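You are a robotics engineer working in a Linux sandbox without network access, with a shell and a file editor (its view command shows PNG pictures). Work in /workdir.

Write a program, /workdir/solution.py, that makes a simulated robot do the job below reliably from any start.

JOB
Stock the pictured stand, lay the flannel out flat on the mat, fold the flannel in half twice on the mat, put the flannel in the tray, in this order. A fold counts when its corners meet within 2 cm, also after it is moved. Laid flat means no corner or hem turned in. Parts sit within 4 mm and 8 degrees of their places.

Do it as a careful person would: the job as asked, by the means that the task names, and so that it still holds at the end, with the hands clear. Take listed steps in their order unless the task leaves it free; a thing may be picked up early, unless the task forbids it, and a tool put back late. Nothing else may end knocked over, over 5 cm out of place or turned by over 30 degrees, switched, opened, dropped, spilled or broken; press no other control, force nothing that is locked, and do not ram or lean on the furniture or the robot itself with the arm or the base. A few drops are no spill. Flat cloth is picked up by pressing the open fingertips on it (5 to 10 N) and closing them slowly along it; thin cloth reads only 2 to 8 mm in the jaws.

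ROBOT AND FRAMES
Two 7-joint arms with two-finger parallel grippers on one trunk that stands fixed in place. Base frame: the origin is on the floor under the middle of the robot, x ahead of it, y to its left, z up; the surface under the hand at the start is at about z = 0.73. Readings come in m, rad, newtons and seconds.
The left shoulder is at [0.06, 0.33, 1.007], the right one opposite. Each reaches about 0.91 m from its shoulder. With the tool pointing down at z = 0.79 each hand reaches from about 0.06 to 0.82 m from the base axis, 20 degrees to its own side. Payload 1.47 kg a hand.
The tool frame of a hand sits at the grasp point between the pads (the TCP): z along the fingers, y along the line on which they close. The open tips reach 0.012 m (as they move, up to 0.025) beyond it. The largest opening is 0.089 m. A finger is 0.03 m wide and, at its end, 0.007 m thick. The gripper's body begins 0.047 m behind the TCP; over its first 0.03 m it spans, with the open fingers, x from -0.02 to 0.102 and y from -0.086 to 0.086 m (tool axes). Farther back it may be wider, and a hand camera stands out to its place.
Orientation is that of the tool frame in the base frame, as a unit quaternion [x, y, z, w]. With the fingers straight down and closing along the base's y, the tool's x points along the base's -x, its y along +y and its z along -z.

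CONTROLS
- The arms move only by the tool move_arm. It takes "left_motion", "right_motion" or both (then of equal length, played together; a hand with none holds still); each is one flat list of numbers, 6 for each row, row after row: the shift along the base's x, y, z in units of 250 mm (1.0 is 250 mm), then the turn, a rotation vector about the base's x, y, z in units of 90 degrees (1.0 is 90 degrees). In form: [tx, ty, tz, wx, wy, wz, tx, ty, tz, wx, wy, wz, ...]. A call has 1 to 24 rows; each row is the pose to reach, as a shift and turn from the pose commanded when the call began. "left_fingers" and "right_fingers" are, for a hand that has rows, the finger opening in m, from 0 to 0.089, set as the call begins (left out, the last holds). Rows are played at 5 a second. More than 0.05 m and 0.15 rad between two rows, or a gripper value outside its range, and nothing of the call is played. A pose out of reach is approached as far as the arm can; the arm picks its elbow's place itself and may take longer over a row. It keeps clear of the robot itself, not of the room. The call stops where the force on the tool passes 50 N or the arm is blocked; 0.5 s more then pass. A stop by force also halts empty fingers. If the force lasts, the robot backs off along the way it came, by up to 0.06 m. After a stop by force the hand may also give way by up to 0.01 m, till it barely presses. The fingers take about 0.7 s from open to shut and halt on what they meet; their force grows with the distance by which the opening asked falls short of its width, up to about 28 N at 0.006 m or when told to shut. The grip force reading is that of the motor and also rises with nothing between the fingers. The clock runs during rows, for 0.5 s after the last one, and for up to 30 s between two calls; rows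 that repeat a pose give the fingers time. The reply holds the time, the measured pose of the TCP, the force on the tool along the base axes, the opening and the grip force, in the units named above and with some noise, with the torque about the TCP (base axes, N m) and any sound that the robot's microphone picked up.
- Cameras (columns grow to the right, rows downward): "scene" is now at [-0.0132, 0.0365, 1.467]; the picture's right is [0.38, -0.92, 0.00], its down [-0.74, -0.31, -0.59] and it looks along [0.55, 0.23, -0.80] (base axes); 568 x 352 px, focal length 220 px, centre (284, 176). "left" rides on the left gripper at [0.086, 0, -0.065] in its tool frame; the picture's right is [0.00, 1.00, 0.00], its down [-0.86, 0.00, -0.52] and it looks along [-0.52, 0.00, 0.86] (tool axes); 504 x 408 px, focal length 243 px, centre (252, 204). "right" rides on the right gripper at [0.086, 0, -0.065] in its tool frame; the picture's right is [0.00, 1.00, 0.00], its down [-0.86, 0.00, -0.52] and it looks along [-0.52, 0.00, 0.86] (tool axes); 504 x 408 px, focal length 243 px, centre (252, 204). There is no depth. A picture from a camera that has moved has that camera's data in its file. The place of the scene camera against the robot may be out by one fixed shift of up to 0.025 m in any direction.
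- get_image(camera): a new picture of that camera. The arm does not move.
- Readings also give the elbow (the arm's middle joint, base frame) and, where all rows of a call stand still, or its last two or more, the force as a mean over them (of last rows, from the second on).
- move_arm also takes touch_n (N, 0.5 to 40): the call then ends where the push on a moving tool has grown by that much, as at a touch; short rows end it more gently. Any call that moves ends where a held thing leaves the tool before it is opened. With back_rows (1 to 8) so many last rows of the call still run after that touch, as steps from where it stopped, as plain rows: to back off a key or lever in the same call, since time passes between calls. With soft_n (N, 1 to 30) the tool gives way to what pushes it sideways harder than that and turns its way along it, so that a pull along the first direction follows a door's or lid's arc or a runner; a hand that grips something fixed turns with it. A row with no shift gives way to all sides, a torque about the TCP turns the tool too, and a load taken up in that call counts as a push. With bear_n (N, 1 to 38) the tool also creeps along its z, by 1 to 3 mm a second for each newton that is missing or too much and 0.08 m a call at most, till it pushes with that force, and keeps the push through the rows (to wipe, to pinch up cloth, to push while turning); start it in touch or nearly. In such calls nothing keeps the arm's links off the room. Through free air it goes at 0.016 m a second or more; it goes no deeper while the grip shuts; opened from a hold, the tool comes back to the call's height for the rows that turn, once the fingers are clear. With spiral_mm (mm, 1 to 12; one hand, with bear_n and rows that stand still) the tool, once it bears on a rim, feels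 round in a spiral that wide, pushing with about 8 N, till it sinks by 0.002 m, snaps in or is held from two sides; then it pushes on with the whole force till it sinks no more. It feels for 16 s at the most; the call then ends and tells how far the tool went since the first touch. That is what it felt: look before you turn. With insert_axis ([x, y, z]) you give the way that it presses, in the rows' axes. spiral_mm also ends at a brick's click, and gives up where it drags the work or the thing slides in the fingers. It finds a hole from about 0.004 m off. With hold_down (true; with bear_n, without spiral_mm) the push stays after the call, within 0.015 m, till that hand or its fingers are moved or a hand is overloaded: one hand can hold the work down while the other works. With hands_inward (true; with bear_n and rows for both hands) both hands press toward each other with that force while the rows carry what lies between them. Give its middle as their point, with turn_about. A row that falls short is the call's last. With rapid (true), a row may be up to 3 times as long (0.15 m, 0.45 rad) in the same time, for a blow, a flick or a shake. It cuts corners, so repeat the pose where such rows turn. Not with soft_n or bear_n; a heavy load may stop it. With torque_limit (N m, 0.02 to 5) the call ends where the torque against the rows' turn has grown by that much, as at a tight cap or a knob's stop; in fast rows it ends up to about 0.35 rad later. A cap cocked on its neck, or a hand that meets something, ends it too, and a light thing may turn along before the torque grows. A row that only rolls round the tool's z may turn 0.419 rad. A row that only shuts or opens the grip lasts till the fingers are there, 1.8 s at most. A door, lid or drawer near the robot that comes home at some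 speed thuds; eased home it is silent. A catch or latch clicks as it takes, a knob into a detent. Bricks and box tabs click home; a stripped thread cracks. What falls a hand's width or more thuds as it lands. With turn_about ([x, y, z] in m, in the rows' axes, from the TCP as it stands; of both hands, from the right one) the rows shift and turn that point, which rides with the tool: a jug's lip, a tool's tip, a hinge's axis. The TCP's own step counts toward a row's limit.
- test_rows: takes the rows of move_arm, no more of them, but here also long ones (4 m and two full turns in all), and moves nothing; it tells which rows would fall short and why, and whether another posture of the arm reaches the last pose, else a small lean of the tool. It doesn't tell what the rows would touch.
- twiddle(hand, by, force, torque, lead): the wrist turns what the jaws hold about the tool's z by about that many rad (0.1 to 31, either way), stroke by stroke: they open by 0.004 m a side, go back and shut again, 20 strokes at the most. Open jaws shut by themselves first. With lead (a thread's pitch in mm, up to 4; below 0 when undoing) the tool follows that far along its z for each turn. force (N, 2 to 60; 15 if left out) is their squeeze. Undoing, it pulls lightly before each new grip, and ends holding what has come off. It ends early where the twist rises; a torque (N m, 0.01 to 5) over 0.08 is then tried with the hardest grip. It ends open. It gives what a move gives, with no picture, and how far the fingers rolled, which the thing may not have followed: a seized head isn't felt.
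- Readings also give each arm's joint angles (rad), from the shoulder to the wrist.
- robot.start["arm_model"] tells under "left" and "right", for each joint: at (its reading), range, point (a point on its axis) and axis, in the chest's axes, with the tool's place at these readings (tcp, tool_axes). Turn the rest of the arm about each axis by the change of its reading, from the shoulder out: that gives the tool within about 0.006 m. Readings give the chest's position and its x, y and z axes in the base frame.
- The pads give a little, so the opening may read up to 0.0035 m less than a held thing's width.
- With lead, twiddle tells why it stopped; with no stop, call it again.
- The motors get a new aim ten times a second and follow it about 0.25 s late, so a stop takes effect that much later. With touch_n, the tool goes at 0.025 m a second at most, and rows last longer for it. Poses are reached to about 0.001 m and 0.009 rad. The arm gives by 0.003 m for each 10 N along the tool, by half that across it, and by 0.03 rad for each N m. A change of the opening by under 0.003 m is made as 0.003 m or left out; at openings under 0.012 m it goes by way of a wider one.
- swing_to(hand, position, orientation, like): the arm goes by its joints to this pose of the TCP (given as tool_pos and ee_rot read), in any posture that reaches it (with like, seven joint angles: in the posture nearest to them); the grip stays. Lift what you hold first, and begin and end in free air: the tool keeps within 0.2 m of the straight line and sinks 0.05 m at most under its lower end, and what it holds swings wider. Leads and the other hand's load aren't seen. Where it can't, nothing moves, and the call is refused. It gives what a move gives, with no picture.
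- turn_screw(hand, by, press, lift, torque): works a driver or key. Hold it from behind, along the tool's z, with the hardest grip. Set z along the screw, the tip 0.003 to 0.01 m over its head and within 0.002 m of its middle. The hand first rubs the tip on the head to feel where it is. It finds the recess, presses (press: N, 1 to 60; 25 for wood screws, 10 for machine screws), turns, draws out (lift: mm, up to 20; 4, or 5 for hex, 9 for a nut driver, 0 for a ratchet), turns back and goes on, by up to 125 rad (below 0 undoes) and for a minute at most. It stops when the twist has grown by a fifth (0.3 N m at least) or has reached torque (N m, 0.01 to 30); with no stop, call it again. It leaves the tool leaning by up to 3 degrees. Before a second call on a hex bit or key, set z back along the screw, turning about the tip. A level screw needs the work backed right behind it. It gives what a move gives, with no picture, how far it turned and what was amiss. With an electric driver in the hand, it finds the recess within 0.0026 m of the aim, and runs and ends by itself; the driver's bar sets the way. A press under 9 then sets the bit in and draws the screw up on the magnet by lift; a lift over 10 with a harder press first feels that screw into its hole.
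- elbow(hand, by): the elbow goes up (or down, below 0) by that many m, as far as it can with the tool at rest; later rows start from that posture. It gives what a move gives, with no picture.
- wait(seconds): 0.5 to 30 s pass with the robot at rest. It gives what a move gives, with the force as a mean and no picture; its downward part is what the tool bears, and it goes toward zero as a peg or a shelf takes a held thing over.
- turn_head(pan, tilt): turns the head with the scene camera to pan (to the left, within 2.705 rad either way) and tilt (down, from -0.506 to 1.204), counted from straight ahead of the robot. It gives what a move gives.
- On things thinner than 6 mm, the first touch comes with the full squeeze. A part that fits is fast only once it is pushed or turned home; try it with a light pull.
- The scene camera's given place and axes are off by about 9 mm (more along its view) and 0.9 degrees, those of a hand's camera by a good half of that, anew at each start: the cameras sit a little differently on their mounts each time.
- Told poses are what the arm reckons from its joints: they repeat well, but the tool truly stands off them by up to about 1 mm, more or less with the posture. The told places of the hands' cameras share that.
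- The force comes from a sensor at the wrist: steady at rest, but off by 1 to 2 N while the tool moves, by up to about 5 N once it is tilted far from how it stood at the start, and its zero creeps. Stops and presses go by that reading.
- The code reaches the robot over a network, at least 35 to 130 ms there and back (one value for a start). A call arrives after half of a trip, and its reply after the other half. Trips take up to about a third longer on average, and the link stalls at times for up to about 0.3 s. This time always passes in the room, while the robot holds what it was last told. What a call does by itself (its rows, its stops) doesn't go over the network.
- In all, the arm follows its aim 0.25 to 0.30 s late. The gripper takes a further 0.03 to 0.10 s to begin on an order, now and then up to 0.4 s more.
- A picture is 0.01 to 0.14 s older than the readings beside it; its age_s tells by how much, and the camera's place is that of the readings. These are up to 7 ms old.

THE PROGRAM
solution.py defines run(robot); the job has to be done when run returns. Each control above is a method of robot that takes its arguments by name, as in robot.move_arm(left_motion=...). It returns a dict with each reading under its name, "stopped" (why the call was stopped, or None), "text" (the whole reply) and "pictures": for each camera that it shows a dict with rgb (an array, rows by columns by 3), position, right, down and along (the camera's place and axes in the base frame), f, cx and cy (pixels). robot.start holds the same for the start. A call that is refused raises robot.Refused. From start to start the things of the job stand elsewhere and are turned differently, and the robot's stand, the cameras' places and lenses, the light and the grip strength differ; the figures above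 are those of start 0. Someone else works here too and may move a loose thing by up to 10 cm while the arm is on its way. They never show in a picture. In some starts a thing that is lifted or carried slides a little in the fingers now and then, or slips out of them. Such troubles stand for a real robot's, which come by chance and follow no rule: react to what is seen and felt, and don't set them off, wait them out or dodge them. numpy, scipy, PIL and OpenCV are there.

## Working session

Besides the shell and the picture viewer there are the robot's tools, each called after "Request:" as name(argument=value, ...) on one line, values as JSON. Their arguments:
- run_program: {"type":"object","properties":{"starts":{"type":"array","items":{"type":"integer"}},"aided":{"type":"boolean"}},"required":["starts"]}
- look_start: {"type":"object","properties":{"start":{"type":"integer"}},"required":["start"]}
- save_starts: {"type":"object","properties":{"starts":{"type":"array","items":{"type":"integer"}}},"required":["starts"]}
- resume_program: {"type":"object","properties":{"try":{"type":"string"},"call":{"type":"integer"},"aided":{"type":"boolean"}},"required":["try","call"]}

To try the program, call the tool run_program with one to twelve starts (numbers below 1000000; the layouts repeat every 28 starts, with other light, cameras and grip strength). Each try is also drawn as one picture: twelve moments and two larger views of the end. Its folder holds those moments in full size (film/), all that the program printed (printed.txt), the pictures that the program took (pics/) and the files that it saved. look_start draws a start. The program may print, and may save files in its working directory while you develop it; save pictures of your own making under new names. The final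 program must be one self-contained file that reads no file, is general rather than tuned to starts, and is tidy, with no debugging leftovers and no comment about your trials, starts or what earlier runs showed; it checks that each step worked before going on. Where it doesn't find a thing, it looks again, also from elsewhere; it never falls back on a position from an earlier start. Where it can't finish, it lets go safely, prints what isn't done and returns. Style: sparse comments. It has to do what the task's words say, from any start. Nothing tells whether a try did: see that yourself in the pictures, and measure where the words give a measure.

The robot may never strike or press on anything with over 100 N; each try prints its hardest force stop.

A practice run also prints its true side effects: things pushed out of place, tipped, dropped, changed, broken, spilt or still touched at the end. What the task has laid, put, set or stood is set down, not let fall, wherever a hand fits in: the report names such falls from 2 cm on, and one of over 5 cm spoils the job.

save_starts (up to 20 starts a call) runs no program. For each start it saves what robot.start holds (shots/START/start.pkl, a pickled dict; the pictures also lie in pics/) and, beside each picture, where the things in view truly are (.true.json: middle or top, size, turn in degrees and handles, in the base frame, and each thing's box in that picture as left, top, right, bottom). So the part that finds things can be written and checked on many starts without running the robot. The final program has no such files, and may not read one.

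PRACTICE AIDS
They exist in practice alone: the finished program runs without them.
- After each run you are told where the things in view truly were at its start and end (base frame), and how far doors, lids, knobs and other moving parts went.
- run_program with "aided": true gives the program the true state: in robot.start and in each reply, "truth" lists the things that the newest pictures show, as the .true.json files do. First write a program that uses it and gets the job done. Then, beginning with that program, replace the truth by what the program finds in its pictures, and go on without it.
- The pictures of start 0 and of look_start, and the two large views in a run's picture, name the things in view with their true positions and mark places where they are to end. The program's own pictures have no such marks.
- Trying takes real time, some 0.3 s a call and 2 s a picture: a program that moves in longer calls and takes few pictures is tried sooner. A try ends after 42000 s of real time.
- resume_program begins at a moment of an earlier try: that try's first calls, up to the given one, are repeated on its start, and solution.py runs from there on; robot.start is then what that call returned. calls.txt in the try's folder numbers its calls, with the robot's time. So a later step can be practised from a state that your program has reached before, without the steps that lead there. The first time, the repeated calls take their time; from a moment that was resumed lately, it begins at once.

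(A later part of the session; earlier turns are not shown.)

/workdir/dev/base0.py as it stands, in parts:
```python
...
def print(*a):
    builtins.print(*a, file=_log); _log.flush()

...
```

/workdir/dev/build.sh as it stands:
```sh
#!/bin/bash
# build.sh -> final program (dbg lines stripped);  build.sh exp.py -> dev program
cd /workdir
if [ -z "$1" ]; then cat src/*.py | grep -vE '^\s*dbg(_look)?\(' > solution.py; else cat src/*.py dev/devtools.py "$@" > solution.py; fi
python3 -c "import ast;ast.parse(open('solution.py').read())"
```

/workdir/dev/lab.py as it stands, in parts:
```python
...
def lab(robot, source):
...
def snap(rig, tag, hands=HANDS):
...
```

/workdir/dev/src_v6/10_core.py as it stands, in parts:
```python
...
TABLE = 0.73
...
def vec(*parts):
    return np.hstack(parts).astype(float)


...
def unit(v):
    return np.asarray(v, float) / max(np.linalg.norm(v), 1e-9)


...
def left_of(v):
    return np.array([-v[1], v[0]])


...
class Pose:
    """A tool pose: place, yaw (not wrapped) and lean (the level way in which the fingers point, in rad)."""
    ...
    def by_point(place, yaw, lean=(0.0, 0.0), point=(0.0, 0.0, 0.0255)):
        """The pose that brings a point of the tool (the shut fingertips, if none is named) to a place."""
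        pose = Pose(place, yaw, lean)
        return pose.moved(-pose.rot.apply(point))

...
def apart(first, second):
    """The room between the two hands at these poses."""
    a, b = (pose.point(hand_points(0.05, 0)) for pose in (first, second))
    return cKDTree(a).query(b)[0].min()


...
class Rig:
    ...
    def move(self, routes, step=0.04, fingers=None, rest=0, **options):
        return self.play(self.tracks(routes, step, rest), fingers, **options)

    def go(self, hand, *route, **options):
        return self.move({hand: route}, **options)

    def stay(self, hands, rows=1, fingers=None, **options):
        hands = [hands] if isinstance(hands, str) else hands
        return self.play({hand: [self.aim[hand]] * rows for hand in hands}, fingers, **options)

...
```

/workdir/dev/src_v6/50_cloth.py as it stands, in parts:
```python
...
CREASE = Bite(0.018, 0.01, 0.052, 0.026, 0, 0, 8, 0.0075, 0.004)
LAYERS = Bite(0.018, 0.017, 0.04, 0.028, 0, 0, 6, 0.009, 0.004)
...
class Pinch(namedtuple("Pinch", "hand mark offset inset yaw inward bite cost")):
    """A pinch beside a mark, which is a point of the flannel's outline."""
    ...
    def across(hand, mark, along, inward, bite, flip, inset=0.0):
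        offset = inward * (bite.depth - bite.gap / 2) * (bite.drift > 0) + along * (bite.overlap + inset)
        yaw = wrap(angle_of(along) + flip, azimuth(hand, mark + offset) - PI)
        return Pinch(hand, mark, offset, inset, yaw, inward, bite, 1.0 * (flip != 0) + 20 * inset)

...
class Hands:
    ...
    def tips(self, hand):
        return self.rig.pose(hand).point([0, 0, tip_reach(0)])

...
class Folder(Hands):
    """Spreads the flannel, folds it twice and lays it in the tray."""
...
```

```bash
cd /workdir; cat src/40_outline.py; cat dev/devtools.py; cat dev/exp_c5.py; cat dev/labpics.py
```

```text
# ---------------------------------------------------------------- seeing the flannel

Tip = namedtuple("Tip", "p index angle ways")


def purple(view):
    """Above 0 where a pixel has the flannel's colour."""
    _, red, green = view.tones.transpose(2, 0, 1)
    return np.minimum(red - green - 0.4, 3 * np.minimum(-green - 0.1, red + 0.03))


def crossing(first, second):
    """Where the lines through two runs of points cross."""
    normals = [np.linalg.svd(points - points.mean(0))[2][1] for points in (first, second)]
    return np.linalg.lstsq(normals, [normal @ points.mean(0) for normal, points in zip(normals, (first, second))], rcond=None)[0]


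class Outline:
    """The flannel's outline on the table as one picture shows it, counter-clockwise."""
    STEP = 0.002

    def __init__(self, view, middle, size, height):
        self.view, self.plan = view, Plan(middle, size, 0.0012, TABLE + height)
        image, seen = self.plan.draw(view, purple(view))
        labels, count = ndimage.label(ndimage.binary_opening((image > 0) & seen, iterations=1))
        sizes = np.bincount(labels.ravel(), minlength=2)[1:]
        self.mask = ndimage.binary_fill_holes(labels == np.argmax(sizes) + 1)
        self.area, self.tips = self.mask.sum() * self.plan.cell ** 2, []
        self.found = self.whole = self.area > 0.0008
        if self.found:
            self.trace(cv2.distanceTransform(np.pad(seen[1:-1, 1:-1], 1).astype(np.uint8), cv2.DIST_L2, 3) * self.plan.cell)

    def trace(self, margin):
        pixels = max(cv2.findContours(self.mask.astype(np.uint8), cv2.RETR_EXTERNAL, cv2.CHAIN_APPROX_NONE)[0], key=len)[:, 0]
        points = ndimage.gaussian_filter1d(self.plan.place(pixels), 1.0, axis=0, mode="wrap")
        points = points if cv2.contourArea(points.astype(np.float32), True) > 0 else points[::-1]
        run = vec(0, np.cumsum(norm(np.roll(points, -1, 0) - points)))
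        self.points = np.column_stack([np.interp(np.arange(0, run[-1], self.STEP), run, vec(column, column[0])) for column in points.T])
        self.inside = self.plan.places[self.mask][::7]
        self.middle = self.inside.mean(0)
        open_view = sample(margin, self.plan.pixel(self.points)[None])[0] > 0.005
        self.whole, self.seen = open_view.all(), open_view
        ahead, behind = (np.roll(self.points, -k, 0) - self.points for k in (14, -14))
        angles = (angle_of(behind.T) - angle_of(ahead.T)) % (2 * PI)
        sharpest = (angles == ndimage.minimum_filter1d(angles, 15, mode="wrap")) & ndimage.minimum_filter1d(open_view, 15, mode="wrap")
        self.tips = [self.tip_at(index, angles[index]) for index in np.flatnonzero(sharpest & (angles < 2.5))]

    def tip_at(self, index, angle):
        legs = {side: self.points[(index + side * np.arange(3, 18)) % len(self.points)] for side in (1, -1)}
        p, sharp = self.points[index], crossing(*legs.values())
        p = sharp if norm(sharp - p) < 0.005 else p
        return Tip(p, index, angle, {side: unit(leg[6:].mean(0) - p) for side, leg in legs.items()})

    def covers(self, place):
        return sample(self.mask.astype(np.uint8), self.plan.pixel(place)[None, None])[0, 0] > 0

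    @cached_property
    def box(self):
        """The corners of the smallest rectangle round the outline: near left, near right, far right, far left."""
        corners = cv2.boxPoints(cv2.minAreaRect(self.points.astype(np.float32))).astype(float)
        corners = corners[np.argsort(angle_of((corners - self.middle).T))]
        return np.roll(corners, -np.argmax([unit(corners[k] - corners[(k + 1) % 4]) @ heading(1.4) for k in range(4)]), 0)

    @cached_property
    def corners(self):
        return np.array([self.tip_at(np.argmin(norm(self.points - corner)), PI / 2).p for corner in self.box])

    @property
    def size(self):
        """The width and the length of that rectangle, as the robot faces it."""
        return norm(self.box[1:3] - self.box[:2])

    def unevenness(self):
        """By how much the outline falls short of the flat flannel's, in m."""
        sides, diagonals = norm(np.roll(self.corners, -1, 0) - self.corners), norm(self.corners[:2] - self.corners[2:])
        return max(SIDE - sides.min(), 1.414 * SIDE - diagonals.mean(), SIDE - self.area / SIDE)

    def beside(self, side, shares):
        """The points of the outline at these shares of the way along a side: 0 near, 1 right, 2 far, 3 left."""
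        start, end = self.box[side % 4], self.box[(side + 1) % 4]
        return self.points[[np.argmin(norm(self.points - start - share * (end - start))) for share in shares]]

    @cached_property
    def frame(self):
        """Where the lines of the four sides cross."""
        sides = [self.beside(side, np.linspace(0.1, 0.9, 25)) for side in range(4)]
        return np.array([crossing(sides[k - 1], sides[k]) for k in range(4)])

    def shear(self):
        """By how much the right side is ahead of the left one, either way."""
        return np.ptp(norm(self.frame[:2] - self.frame[2:])) / 1.414

    def bluntness(self):
        """How much is missing of the bluntest corner."""
        return max(((corner - self.points) @ unit(corner - self.middle)).min() for corner in self.frame)

    def midline(self, side):
        """The points of a side and of the opposite one that lie halfway between the other two."""
        shares = np.linspace(0.08, 0.24, 9)
        inner = np.array([(self.beside(side + 1, run) + self.beside(side + 3, 1 - run)).mean(0) / 2 for run in (shares, 1 - shares)])
        way = unit(inner[1] - inner[0])
        return np.array([inner[0] + way * ((self.beside(side + k, (0.45, 0.5, 0.55)).mean(0) - inner[0]) @ way) for k in (0, 2)])

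    def crease_ends(self):
        """The ends of the near side, left and right; stray corners further back do not shift them."""
        near, shares = self.beside(0, np.linspace(0.1, 0.9, 25)), np.linspace(0.1, 0.35, 12)
        along = np.linalg.svd(near - near.mean(0))[2][0]
        return np.array([near.mean(0) + along * ((side.mean(0) - near.mean(0)) @ along) for side in (self.beside(3, 1 - shares), self.beside(1, shares))])

    def curl(self, corner, view):
        """About how high a corner stands: by that much it seems to stick out in a low view from over the cloth."""
        low = Outline(view, corner, 0.34, self.plan.z - TABLE)
        points = low.points[low.seen] if low.found else np.zeros((0, 2))
        beyond = np.array([-cv2.pointPolygonTest(self.points.astype(np.float32), tuple(point), True) for point in points])
        tip, hems = beyond[norm(points - corner) < 0.035], beyond[np.abs(norm(points - corner) - 0.09) < 0.03]
        return tip.max() - np.median(hems) if len(tip) and len(hems) else 0.0

    def is_folded(self, width, length, leeway):
        """Whether it is a rectangle of this size; layers that do not meet make it larger and leave its corners empty."""
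        excess = self.size - [width, length] - 0.002
        return bool((np.abs(excess) < 0.0095 + leeway).all() and self.area > (0.962 - 4 * leeway) * self.size.prod())

    def open_side(self):
        """The ends of the side at which a strip or a packet unfolds; none if it is neither."""
        return self.box[1:3] if self.is_folded(SIDE / 2, SIDE, 0.035) else self.box[2:] if self.is_folded(SIDE / 2, SIDE / 2, 0.025) else []

    def outermost(self, place, way):
        """The point of the outline near a place that sticks out most along a way."""
        offsets = self.points - place
        return self.points[np.argmax(offsets @ way - 8 * norm(offsets) ** 2)]

    def unmoved(self, views):
        """Whether new pictures show each side of the outline where it was."""
        ahead = np.roll(self.points, -4, 0) - np.roll(self.points, 4, 0)
        inward = 0.008 * left_of(ahead.T).T / norm(ahead)[:, None]
        seen, agrees = np.zeros((2, len(ahead)), bool)
        for view in views:
            inner, outer = (view.project(np.insert(self.points + side * inward, 2, self.plan.z, 1)) for side in (1, -1))
            shown = view.shows(inner) & view.shows(outer)
            seen |= shown
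            agrees |= shown & (sample(purple(view), inner[None])[0] > 0) & (sample(purple(view), outer[None])[0] < 0)
        sides = [seen & (inward @ unit(a - b) > 0.006) for a, b in zip(self.box, np.roll(self.box, 1, 0))]
        dbg("unmoved", [(side.sum(), agrees[side].sum()) for side in sides])
        return all(agrees[side].mean() > 0.4 for side in sides if side.sum() > 20)

    def tip_near(self, place, into):
        """The nearest tip from which the cloth lies the way into; None if there is none."""
        tips = [tip for tip in self.tips if norm(tip.p - place) < 0.03 and tip.angle < 2.2 and unit(tip.ways[1] + tip.ways[-1]) @ unit(into) > 0.6]
        return min(tips, key=lambda tip: norm(tip.p - place)).p if tips else None

    def hems(self):
        """Pairs of tips that may be the two ends of a hem, the likeliest first, each with a cost."""
        found, count, spread = [], len(self.points), rises(self.area / SIDE ** 2, 0.35, 0.7)
        for a, b in itertools.permutations(self.tips, 2):
            length = norm(b.p - a.p)
            if (b.index - a.index) % count < 0.55 * count and 0.1 < length < SIDE + 0.02:
                outside = np.mean((self.inside - a.p) @ left_of(unit(b.p - a.p)) < -0.004)
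                blunt = sum(2 * rises(tip.angle, 1.7, 2.5) + 0.8 * abs(tip.angle - 0.6 - spread) for tip in (a, b))
                found.append((blunt + 14 * outside + abs(SIDE - length) * (4 + 14 * spread) + 25 * max(0, 0.16 - length), a, b))
        return sorted(found, key=lambda hem: hem[0])

# ---- development only
import builtins, os, pickle, time
np.set_printoptions(precision=4, suppress=True, linewidth=200)
START = int(os.getcwd().split('start')[-1].split('_')[0]) if 'start' in os.getcwd() else 0
_log = open('log.txt', 'w') if 'runs' in os.getcwd() else None
def print(*a):
    builtins.print(*a, file=_log, flush=True)
TRUTH = {}
class Spy:
    """Logs calls and saves pictures."""
    STD = ('tool_pos', 'ee_rot', 'wrist_force', 'moment', 'finger_gap', 'finger_force', 'joint angles', 'elbow:', 'mean force', 'joints allow', 'chest', 'head pan', 'stops so far')
    def __init__(s, robot):
        s.r = robot; s.start = robot.start; s.Refused = robot.Refused; s.n = 0; s.last = robot.start; s.calls = open('trace.txt', 'w')
        TRUTH.update({t['name']: t for t in robot.start.get('truth', [])})
    def __getattr__(s, name):
        def call(**k):
            import sys
            f = sys._getframe(1); chain = []
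            while f and len(chain) < 6:
                if f.f_code.co_name not in ('play', 'move', 'go', 'stay', 'look', '<module>', '<dictcomp>', '<listcomp>'): chain.append(f.f_code.co_name)
                if f.f_code.co_name == 'run': break
                f = f.f_back
            r = getattr(s.r, name)(**k); s.n += 1
            TRUTH.update({t['name']: t for t in r.get('truth', [])})
            extra = [l for l in r['text'].split('\n') if not l.startswith('t:') and not any(x in l[:32] for x in s.STD) and l != 'taken']
            if name == 'get_image':
                p = r['pictures'][k['camera']]
                pickle.dump({**p, 'truth': {t['name']: t for t in r.get('truth', [])}, 'state': {a: b for a, b in s.last.items() if a not in ('pictures', 'truth', 'text')}, 'by': chain}, open('p%03d_%s_%s.pkl' % (s.n, k['camera'], chain[0]), 'wb'))
                line = k['camera']
            elif 't' in r:
                s.last = r
                line = 't=%.1f ' % r['t'] + str({a: b for a, b in k.items() if 'motion' not in a})
                for h in HANDS:
                    if h + '_motion' in k or k.get('hand') == h:
                        line += ' | %s %s F%s g%s/%s J%s' % (h[0], r[h + '_tool_pos'], r.get(h + '_mean force', r[h + '_wrist_force']), r[h + '_finger_gap'], r[h + '_finger_force'], np.round(r[h + '_joint angles'], 1).tolist())
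            else: line = ''
            s.calls.write('%d %s %s %s %s\n' % (s.n, '<'.join(chain[:3]), name, line, extra or '')); s.calls.flush()
            if name != 'test_rows' and any(('out of reach' in l or 'passed its limit' in l or 'blocked' in l) for l in extra): print('!!', s.n, chain[:2], str(extra)[:200])
            return r
        return call

NAMES = {'stand': 'polishing stand', 'tin': 'wax tin', 'lid': 'wax tin lid', 'block': 'buffing block', 'rouge': 'rouge bar', 'board': 'polishing board'}
def against_truth(t):
    T = TRUTH.get(NAMES.get(t.shape.name, t.shape.name))
    if not T: return ''
    return '[%s t%.1f/%d%s]' % (((t.p - T.get('centre', T.get('top'))) * 1000).round(1), np.degrees(t.tilt), T.get('tilt', 0),
                                '' if t.shape.form == 'disc' else ' y%.1f' % wrap(np.degrees(t.yaw) - T['yaw'], 0, 90))
def errors(bench):
    return '\n'.join('%s %.2f %s' % (s.name, t.score, against_truth(t)) for s, t in bench.things.items())
def cloth_truth():
    t = TRUTH.get('flannel')
    if not t: return ''
    c = np.array(t['own_corners']); worst = 1000 * max(norm(a - b) for a in c for b in c)
    pairs = sorted(1000 * norm(c[i] - c[j]) for i in range(4) for j in range(i))[:2]
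    return 'open %s top %s %s own %s' % (t['lies_open'], t['top_z'], 'ALL %.0f' % worst if worst < 90 else 'PAIRS %.0f %.0f' % tuple(pairs) if pairs[1] < 60 else '', ' '.join('%d,%d,%d' % tuple(np.round((np.array(c) - [0, 0, .73]) * 1000)) for c in t['own_corners']))
dbg = print
def dbg_look(folder, tag, hands=None):
    if not TRUTH: return
    def call():
        for h in (hands or sorted(folder.holding) or HANDS): folder.rig.look(h)
    call.__code__ = call.__code__.replace(co_name='dbg' + tag)
    call()
    print(tag, cloth_truth(), [folder.rig.pose(h).point([0, 0, .0255]) for h in sorted(folder.holding)], [folder.rig.gap(h) for h in sorted(folder.holding)])
def corner_truth(p):
    t = TRUTH.get('flannel')
    if not t: return ''
    c = np.array(t['own_corners']); k = np.argmin(norm(c[:, :2] - p))
    return 'c%d%s' % (k, np.round((c[k] - vec(p, TABLE)) * 1000).astype(int).tolist())

_run = run
CAP = {'t': 1e9}
class Capped(Spy):
    def __getattr__(s, name):
        if s.last['t'] > CAP['t']: raise Trouble('time cap')
        return Spy.__getattr__(s, name)
_survey = Bench.survey
def _told(bench):
    _survey(bench)
    print(errors(bench), '\nwall', bench.wall - bench[MAT].p[1], bench.rig.mount)
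Bench.survey = _told
_stock = Stocker.run
def _stocked(self):
    try:
        _stock(self); print('STOCKED t=%.0f' % self.rig.now['t'])
    finally:
        CAP['t'] = self.rig.now['t'] + 740
Stocker.run = _stocked

def true_state():
    t = TRUTH.get('flannel'); c = np.array(t['own_corners'])
    worst = 1000 * max(norm(a - b) for a in c for b in c)
    pairs = sorted(1000 * norm(c[i] - c[j]) for i in range(4) for j in range(i))[:2]
    return t, c, worst, pairs
LINE = []
def dbg(*a):
    print(*a)
    if a[0] == 'pinch': LINE.append('g' + ','.join('%.1f' % (1000 * g) for g in a[3]))
    elif str(a[0]).startswith('choose'): LINE.append(a[0][7:10])
    elif str(a[0]).startswith('curl'): LINE.append(a[0].replace(' ', '') + a[1].replace(' ', ''))
    elif a[0] == 'STEP':
        t, c, worst, pairs = true_state(); tray = TRUTH.get('tray', {})
        builtins.print(a[1][:4] + a[1][-4:], ' '.join(LINE), 'o%.2f' % t['lies_open'], 'A%.0f' % worst if worst < 90 else 'P%.0f,%.0f' % tuple(pairs) if pairs[1] < 60 else '',
                       'z' + ','.join('%d' % round(1000 * (z - .73)) for z in c[:, 2]), '>%d' % a[3], a[4], flush=True)
        print('  tray', tray.get('centre'), tray.get('yaw'))
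        LINE.clear()
def either(name, true):
    own = getattr(Folder, name)
    static = name == 'is_loose_packet'
    def check(self, outline):
        mine = own(outline) if static else own(self, outline)
        real = bool(true(self, outline))
        print('verdict', name, mine, real)
        if mine != real: LINE.append('%s:own%d' % (name[3:7], mine))
        return mine or real
    setattr(Folder, name, check)
def true_flat(self, outline):
    t, c, worst, pairs = true_state()
    k = np.argmin(norm(c[:, :2] - outline.corners[2]))
    return max(outline.unevenness(), outline.bluntness()) < 0.011 and c[k, 2] - .73 <= .008 and outline.shear() < .009 and self.bench[MAT].inset(outline.corners).min() > -0.012
either('is_flat', true_flat)
either('is_strip', lambda s, o: true_state()[3][1] <= 26 and true_state()[2] > 300 and o.is_folded(SIDE / 2, SIDE, 0.01))
either('is_packet', lambda s, o: true_state()[2] <= 22)
either('is_stowed', lambda s, o: true_state()[2] <= 20 and s.in_tray(o))
_look = Folder.look
def _more(self, height=0.42, top=HEM.top):
    outline = _look(self, height, top)
    if TRUTH.get('flannel') and true_state()[2] < 50:
        t0, hand, corner = self.rig.now['t'], "left" if self.place[1] > 0.03 else "right", outline.box[2]
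        def extra_view(*a): self.bench.view_of(hand, corner, *a)
        for a in ((0.13, -0.8, 1.0), (0.15, -PI / 2, 0.0), (0.13, -PI, 0.6), (0.12, -4.6, 0.8)):
            extra_view(*a)
        self.bench.park(hand)
        CAP['t'] += self.rig.now['t'] - t0
        print('EXTRA %.0f' % (self.rig.now['t'] - t0))
    return outline
Folder.look = _more
_fold = Folder.run
def _twice(self):
    _fold(self)
    builtins.print('DONE')
    Clearer.run = lambda self: None
    _fold(self)
Folder.run = _twice
def run(robot):
    spy = Capped(robot)
    _run(spy)
    builtins.print('end t=%.0f' % spy.last['t'])
"""labpics.py run pattern cols [crop x0 y0 x1 y1] [scale]"""
import sys; sys.path.insert(0,'/workdir/dev')
from lib import *
ims=[];lab=[]
box=list(map(int,sys.argv[4:8])) or [0,0,504,408]
for r in sys.argv[1].split(','):
  for p in load(glob.glob('runs/'+r+'*')[0]+'/'+sys.argv[2]):
    im=p['rgb'][box[1]:box[3],box[0]:box[2]].astype(np.float32)/255
    ims.append((np.clip(im*1.2,0,1)**0.7*255).astype(np.uint8)); lab.append(p['file'][5:8]+' '+p['file'].split('/')[-1][5:-4])
show(ims,int(sys.argv[3]),float(sys.argv[8]) if len(sys.argv)>8 else 1,lab)
```

```bash
cd /workdir; cat > dev/lab_m2.py <<'EOF'

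def run(robot):
    rig, bench = lab(robot, '050_start364'); f = Folder(bench)
    C = f.tips('left')[:2]; D = vec(.4953, .1093); yaw = rig.aim['left'].yaw
    a = unit(D - C); H = .105; slope = .36
    top = vec(C, TABLE + H)
    ridge = vec(a * np.cos(slope), -np.sin(slope)); down = vec(-a * np.sin(slope), -np.cos(slope))
    def die(s, deep, lean): return Pose.by_point(top + s * ridge + deep * down, -4.71, -a * lean)
    rig.go('right', die(.07, -.05, .5), fingers=.05, rest=1)
    rig.go('left', Pose.by_point(top, yaw, a * .15), step=.008, rest=3); snap(rig, 'lift')
    print('apart', apart(rig.aim['left'], die(.055, .006, .5)), apart(rig.aim['left'], die(.07, -.05, .5)))
    rig.go('right', die(.058, -.02, .5), die(.055, .006, .5), step=.01, rest=2); snap(rig, 'over')
    rig.stay('right', 3, fingers=.010); snap(rig, 'die')
    for s in (.085, .115, .14):
        rig.go('right', die(s, .006, .42), step=.008, rest=2); snap(rig, 's%d' % (1000 * s))
    rig.stay('right', 1, fingers=0); snap(rig, 'shut')
    f.holding = {'left': Pinch.across('left', C - a * .01, a, left_of(a), CREASE, 0), 'right': Pinch.across('right', D, -a, left_of(a), LAYERS, 0)}
    span = .141
    rig.move({'left': [Pose.by_point(vec(C, TABLE + .19), yaw)], 'right': [Pose.by_point(vec(C + a * span, TABLE + .19 - .006), -4.71)]}, step=.015, rest=3); snap(rig, 'hang')
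EOF
dev/build.sh dev/lab.py dev/lab_m2.py
```

```text
(no output)
```

Request:
resume_program(try="050_start364", call=367, aided=true)

```text
start 364: the program ran to its end; ended at 544 s after 25 calls; force stops 0; side effects: purple cloth is still touched; picture: runs/052_start364/film.png
truly, at the start (base frame, m): polishing stand middle [0.632, 0.645, 0.751], turned -30.0 degrees; wax tin middle [0.445, 0.584, 0.756], turned -62.0 degrees; buffing block middle [0.362, 0.487, 0.756], turned -48.0 degrees; rouge bar middle [0.512, 0.53, 0.767], turned 122.0 degrees; wax tin lid middle [0.323, 0.665, 0.745], turned 9.0 degrees; flannel middle [0.484, 0.218, 0.748], its own corners [[0.351, 0.205, 0.731], [0.416, 0.176, 0.731], [0.568, 0.163, 0.731], [0.491, 0.354, 0.731]], 30% lying open; mat top [0.5, 0.245, 0.73], turned -90.0 degrees; cloth tray top [0.451, -0.131, 0.734], turned -93.0 degrees; tray middle [0.451, -0.131, 0.741], turned -93.0 degrees
truly, at the end (base frame, m): polishing stand middle [0.561, 0.643, 0.751], turned -30.0 degrees; buffing block middle [0.57, 0.639, 0.767], turned -30.0 degrees; rouge bar middle [0.62, 0.608, 0.775], turned 150.0 degrees; wax tin lid middle [0.513, 0.671, 0.779], turned 9.0 degrees; flannel middle [0.497, 0.189, 0.852], its own corners [[0.514, 0.104, 0.783], [0.491, 0.104, 0.787], [0.499, 0.106, 0.771], [0.502, 0.112, 0.774]], 7% lying open; mat top [0.5, 0.245, 0.73], turned -90.0 degrees; cloth tray top [0.451, -0.131, 0.734], turned -93.0 degrees; tray middle [0.451, -0.131, 0.741], turned -93.0 degrees; polishing board middle [0.478, 0.599, 0.735], turned -92.0 degrees; leaflet middle [0.873, 0.255, 0.863], turned -72.0 degrees
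```

```bash
cd /workdir; cat runs/052*/log.txt; python3 dev/labpics.py 052 'p*' 4
```

```text
wall 0.6 {'left': array([ 0.0014, -0.0012, -0.0018, -0.0049, -0.0018,  0.0094]), 'right': array([-0.0006, -0.0006, -0.0093, -0.0135, -0.0062, -0.0031])}
lift    t526 l [495.9 268.7 104.7] F0.1 Mx-0.07 g3.6 | r [495.6 184.5 128.9] F0.5 Mx-0.02 g49.7 top 0.854 PAIRS 6 10 own 616,161,1 377,162,1 369,168,1 610,161,1
apart 0.028331571913186065 0.05835509143555009
over    t528 l [495.9 268.7 104.7] F0.0 Mx-0.04 g3.6 | r [495.9 218.4  81.6] F0.5 Mx-0.02 g49.7 top 0.853 PAIRS 6 10 own 616,161,1 377,162,1 369,168,1 610,161,1
die     t534 l [495.9 268.7 104.7] F0.1 Mx-0.03 g3.6 | r [495.8 219.4  79.8] F0.5 Mx-0.05 g9.4 op 0.853 PAIRS 6 11 own 609,162,1 389,161,1 379,166,1 603,162,1
s85     t536 l [495.9 268.7 104.7] F-0.0 Mx-0.07 g3.6 | r [495.6 192.1  69.3] F0.4 Mx-0.02 g9.4 op 0.853 PAIRS 6 11 own 609,162,1 389,161,1 379,166,1 603,162,1
s115    t538 l [495.9 268.7 104.7] F-0.0 Mx-0.07 g3.6 | r [495.4 162.6  59.4] F0.5 Mx-0.01 g9.4 op 0.853 PAIRS 6 11 own 609,162,2 389,161,1 379,166,1 603,162,1
s140    t540 l [495.9 268.7 104.7] F-0.0 Mx-0.05 g3.6 | r [495.5 139.6  49.7] F0.3 Mx-0.05 g9.4 top 0.853 PAIRS 6 11 own 609,162,2 389,161,1 379,166,1 603,162,1
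shut    t541 l [495.9 268.7 104.7] F-0.1 Mx-0.04 g3.6 | r [495.5 139.6  49.8] F0.3 Mx-0.02 g4.3 top 0.853 PAIRS 6 9 own 609,162,2 397,157,2 389,160,1 603,162,1
hang    t544 l [496.4 269.  189.8] F-0.0 Mx-0.02 g3.6 | r [495.3 127.7 183.9] F-0.2 Mx0.04 g4.3 top 0.949 ALL 23 own 513,103,53 490,104,57 498,106,41 502,112,44Traceback (most recent call last):
  File "/workdir/dev/labpics.py", line 7, in <module>
    for p in load(glob.glob('runs/'+r+'*')[0]+'/'+sys.argv[2]):
             ~~~~^^^^^^^^^^^^^^^^^^^^^^^^^^^^^^^^^^^^^^^^^^^^^
  File "/workdir/dev/lib.py", line 10, in load
    return [dict(pickle.load(open(f, 'rb')), file=f) for f in sorted(glob.glob(pattern))]
                             ~~~~^^^^^^^^^
IsADirectoryError: [Errno 21] Is a directory: 'runs/052_start364/pics'
```

```bash
cd /workdir; python3 dev/labpics.py 052 'p0*.pkl' 4
```

```text
(no output)
```

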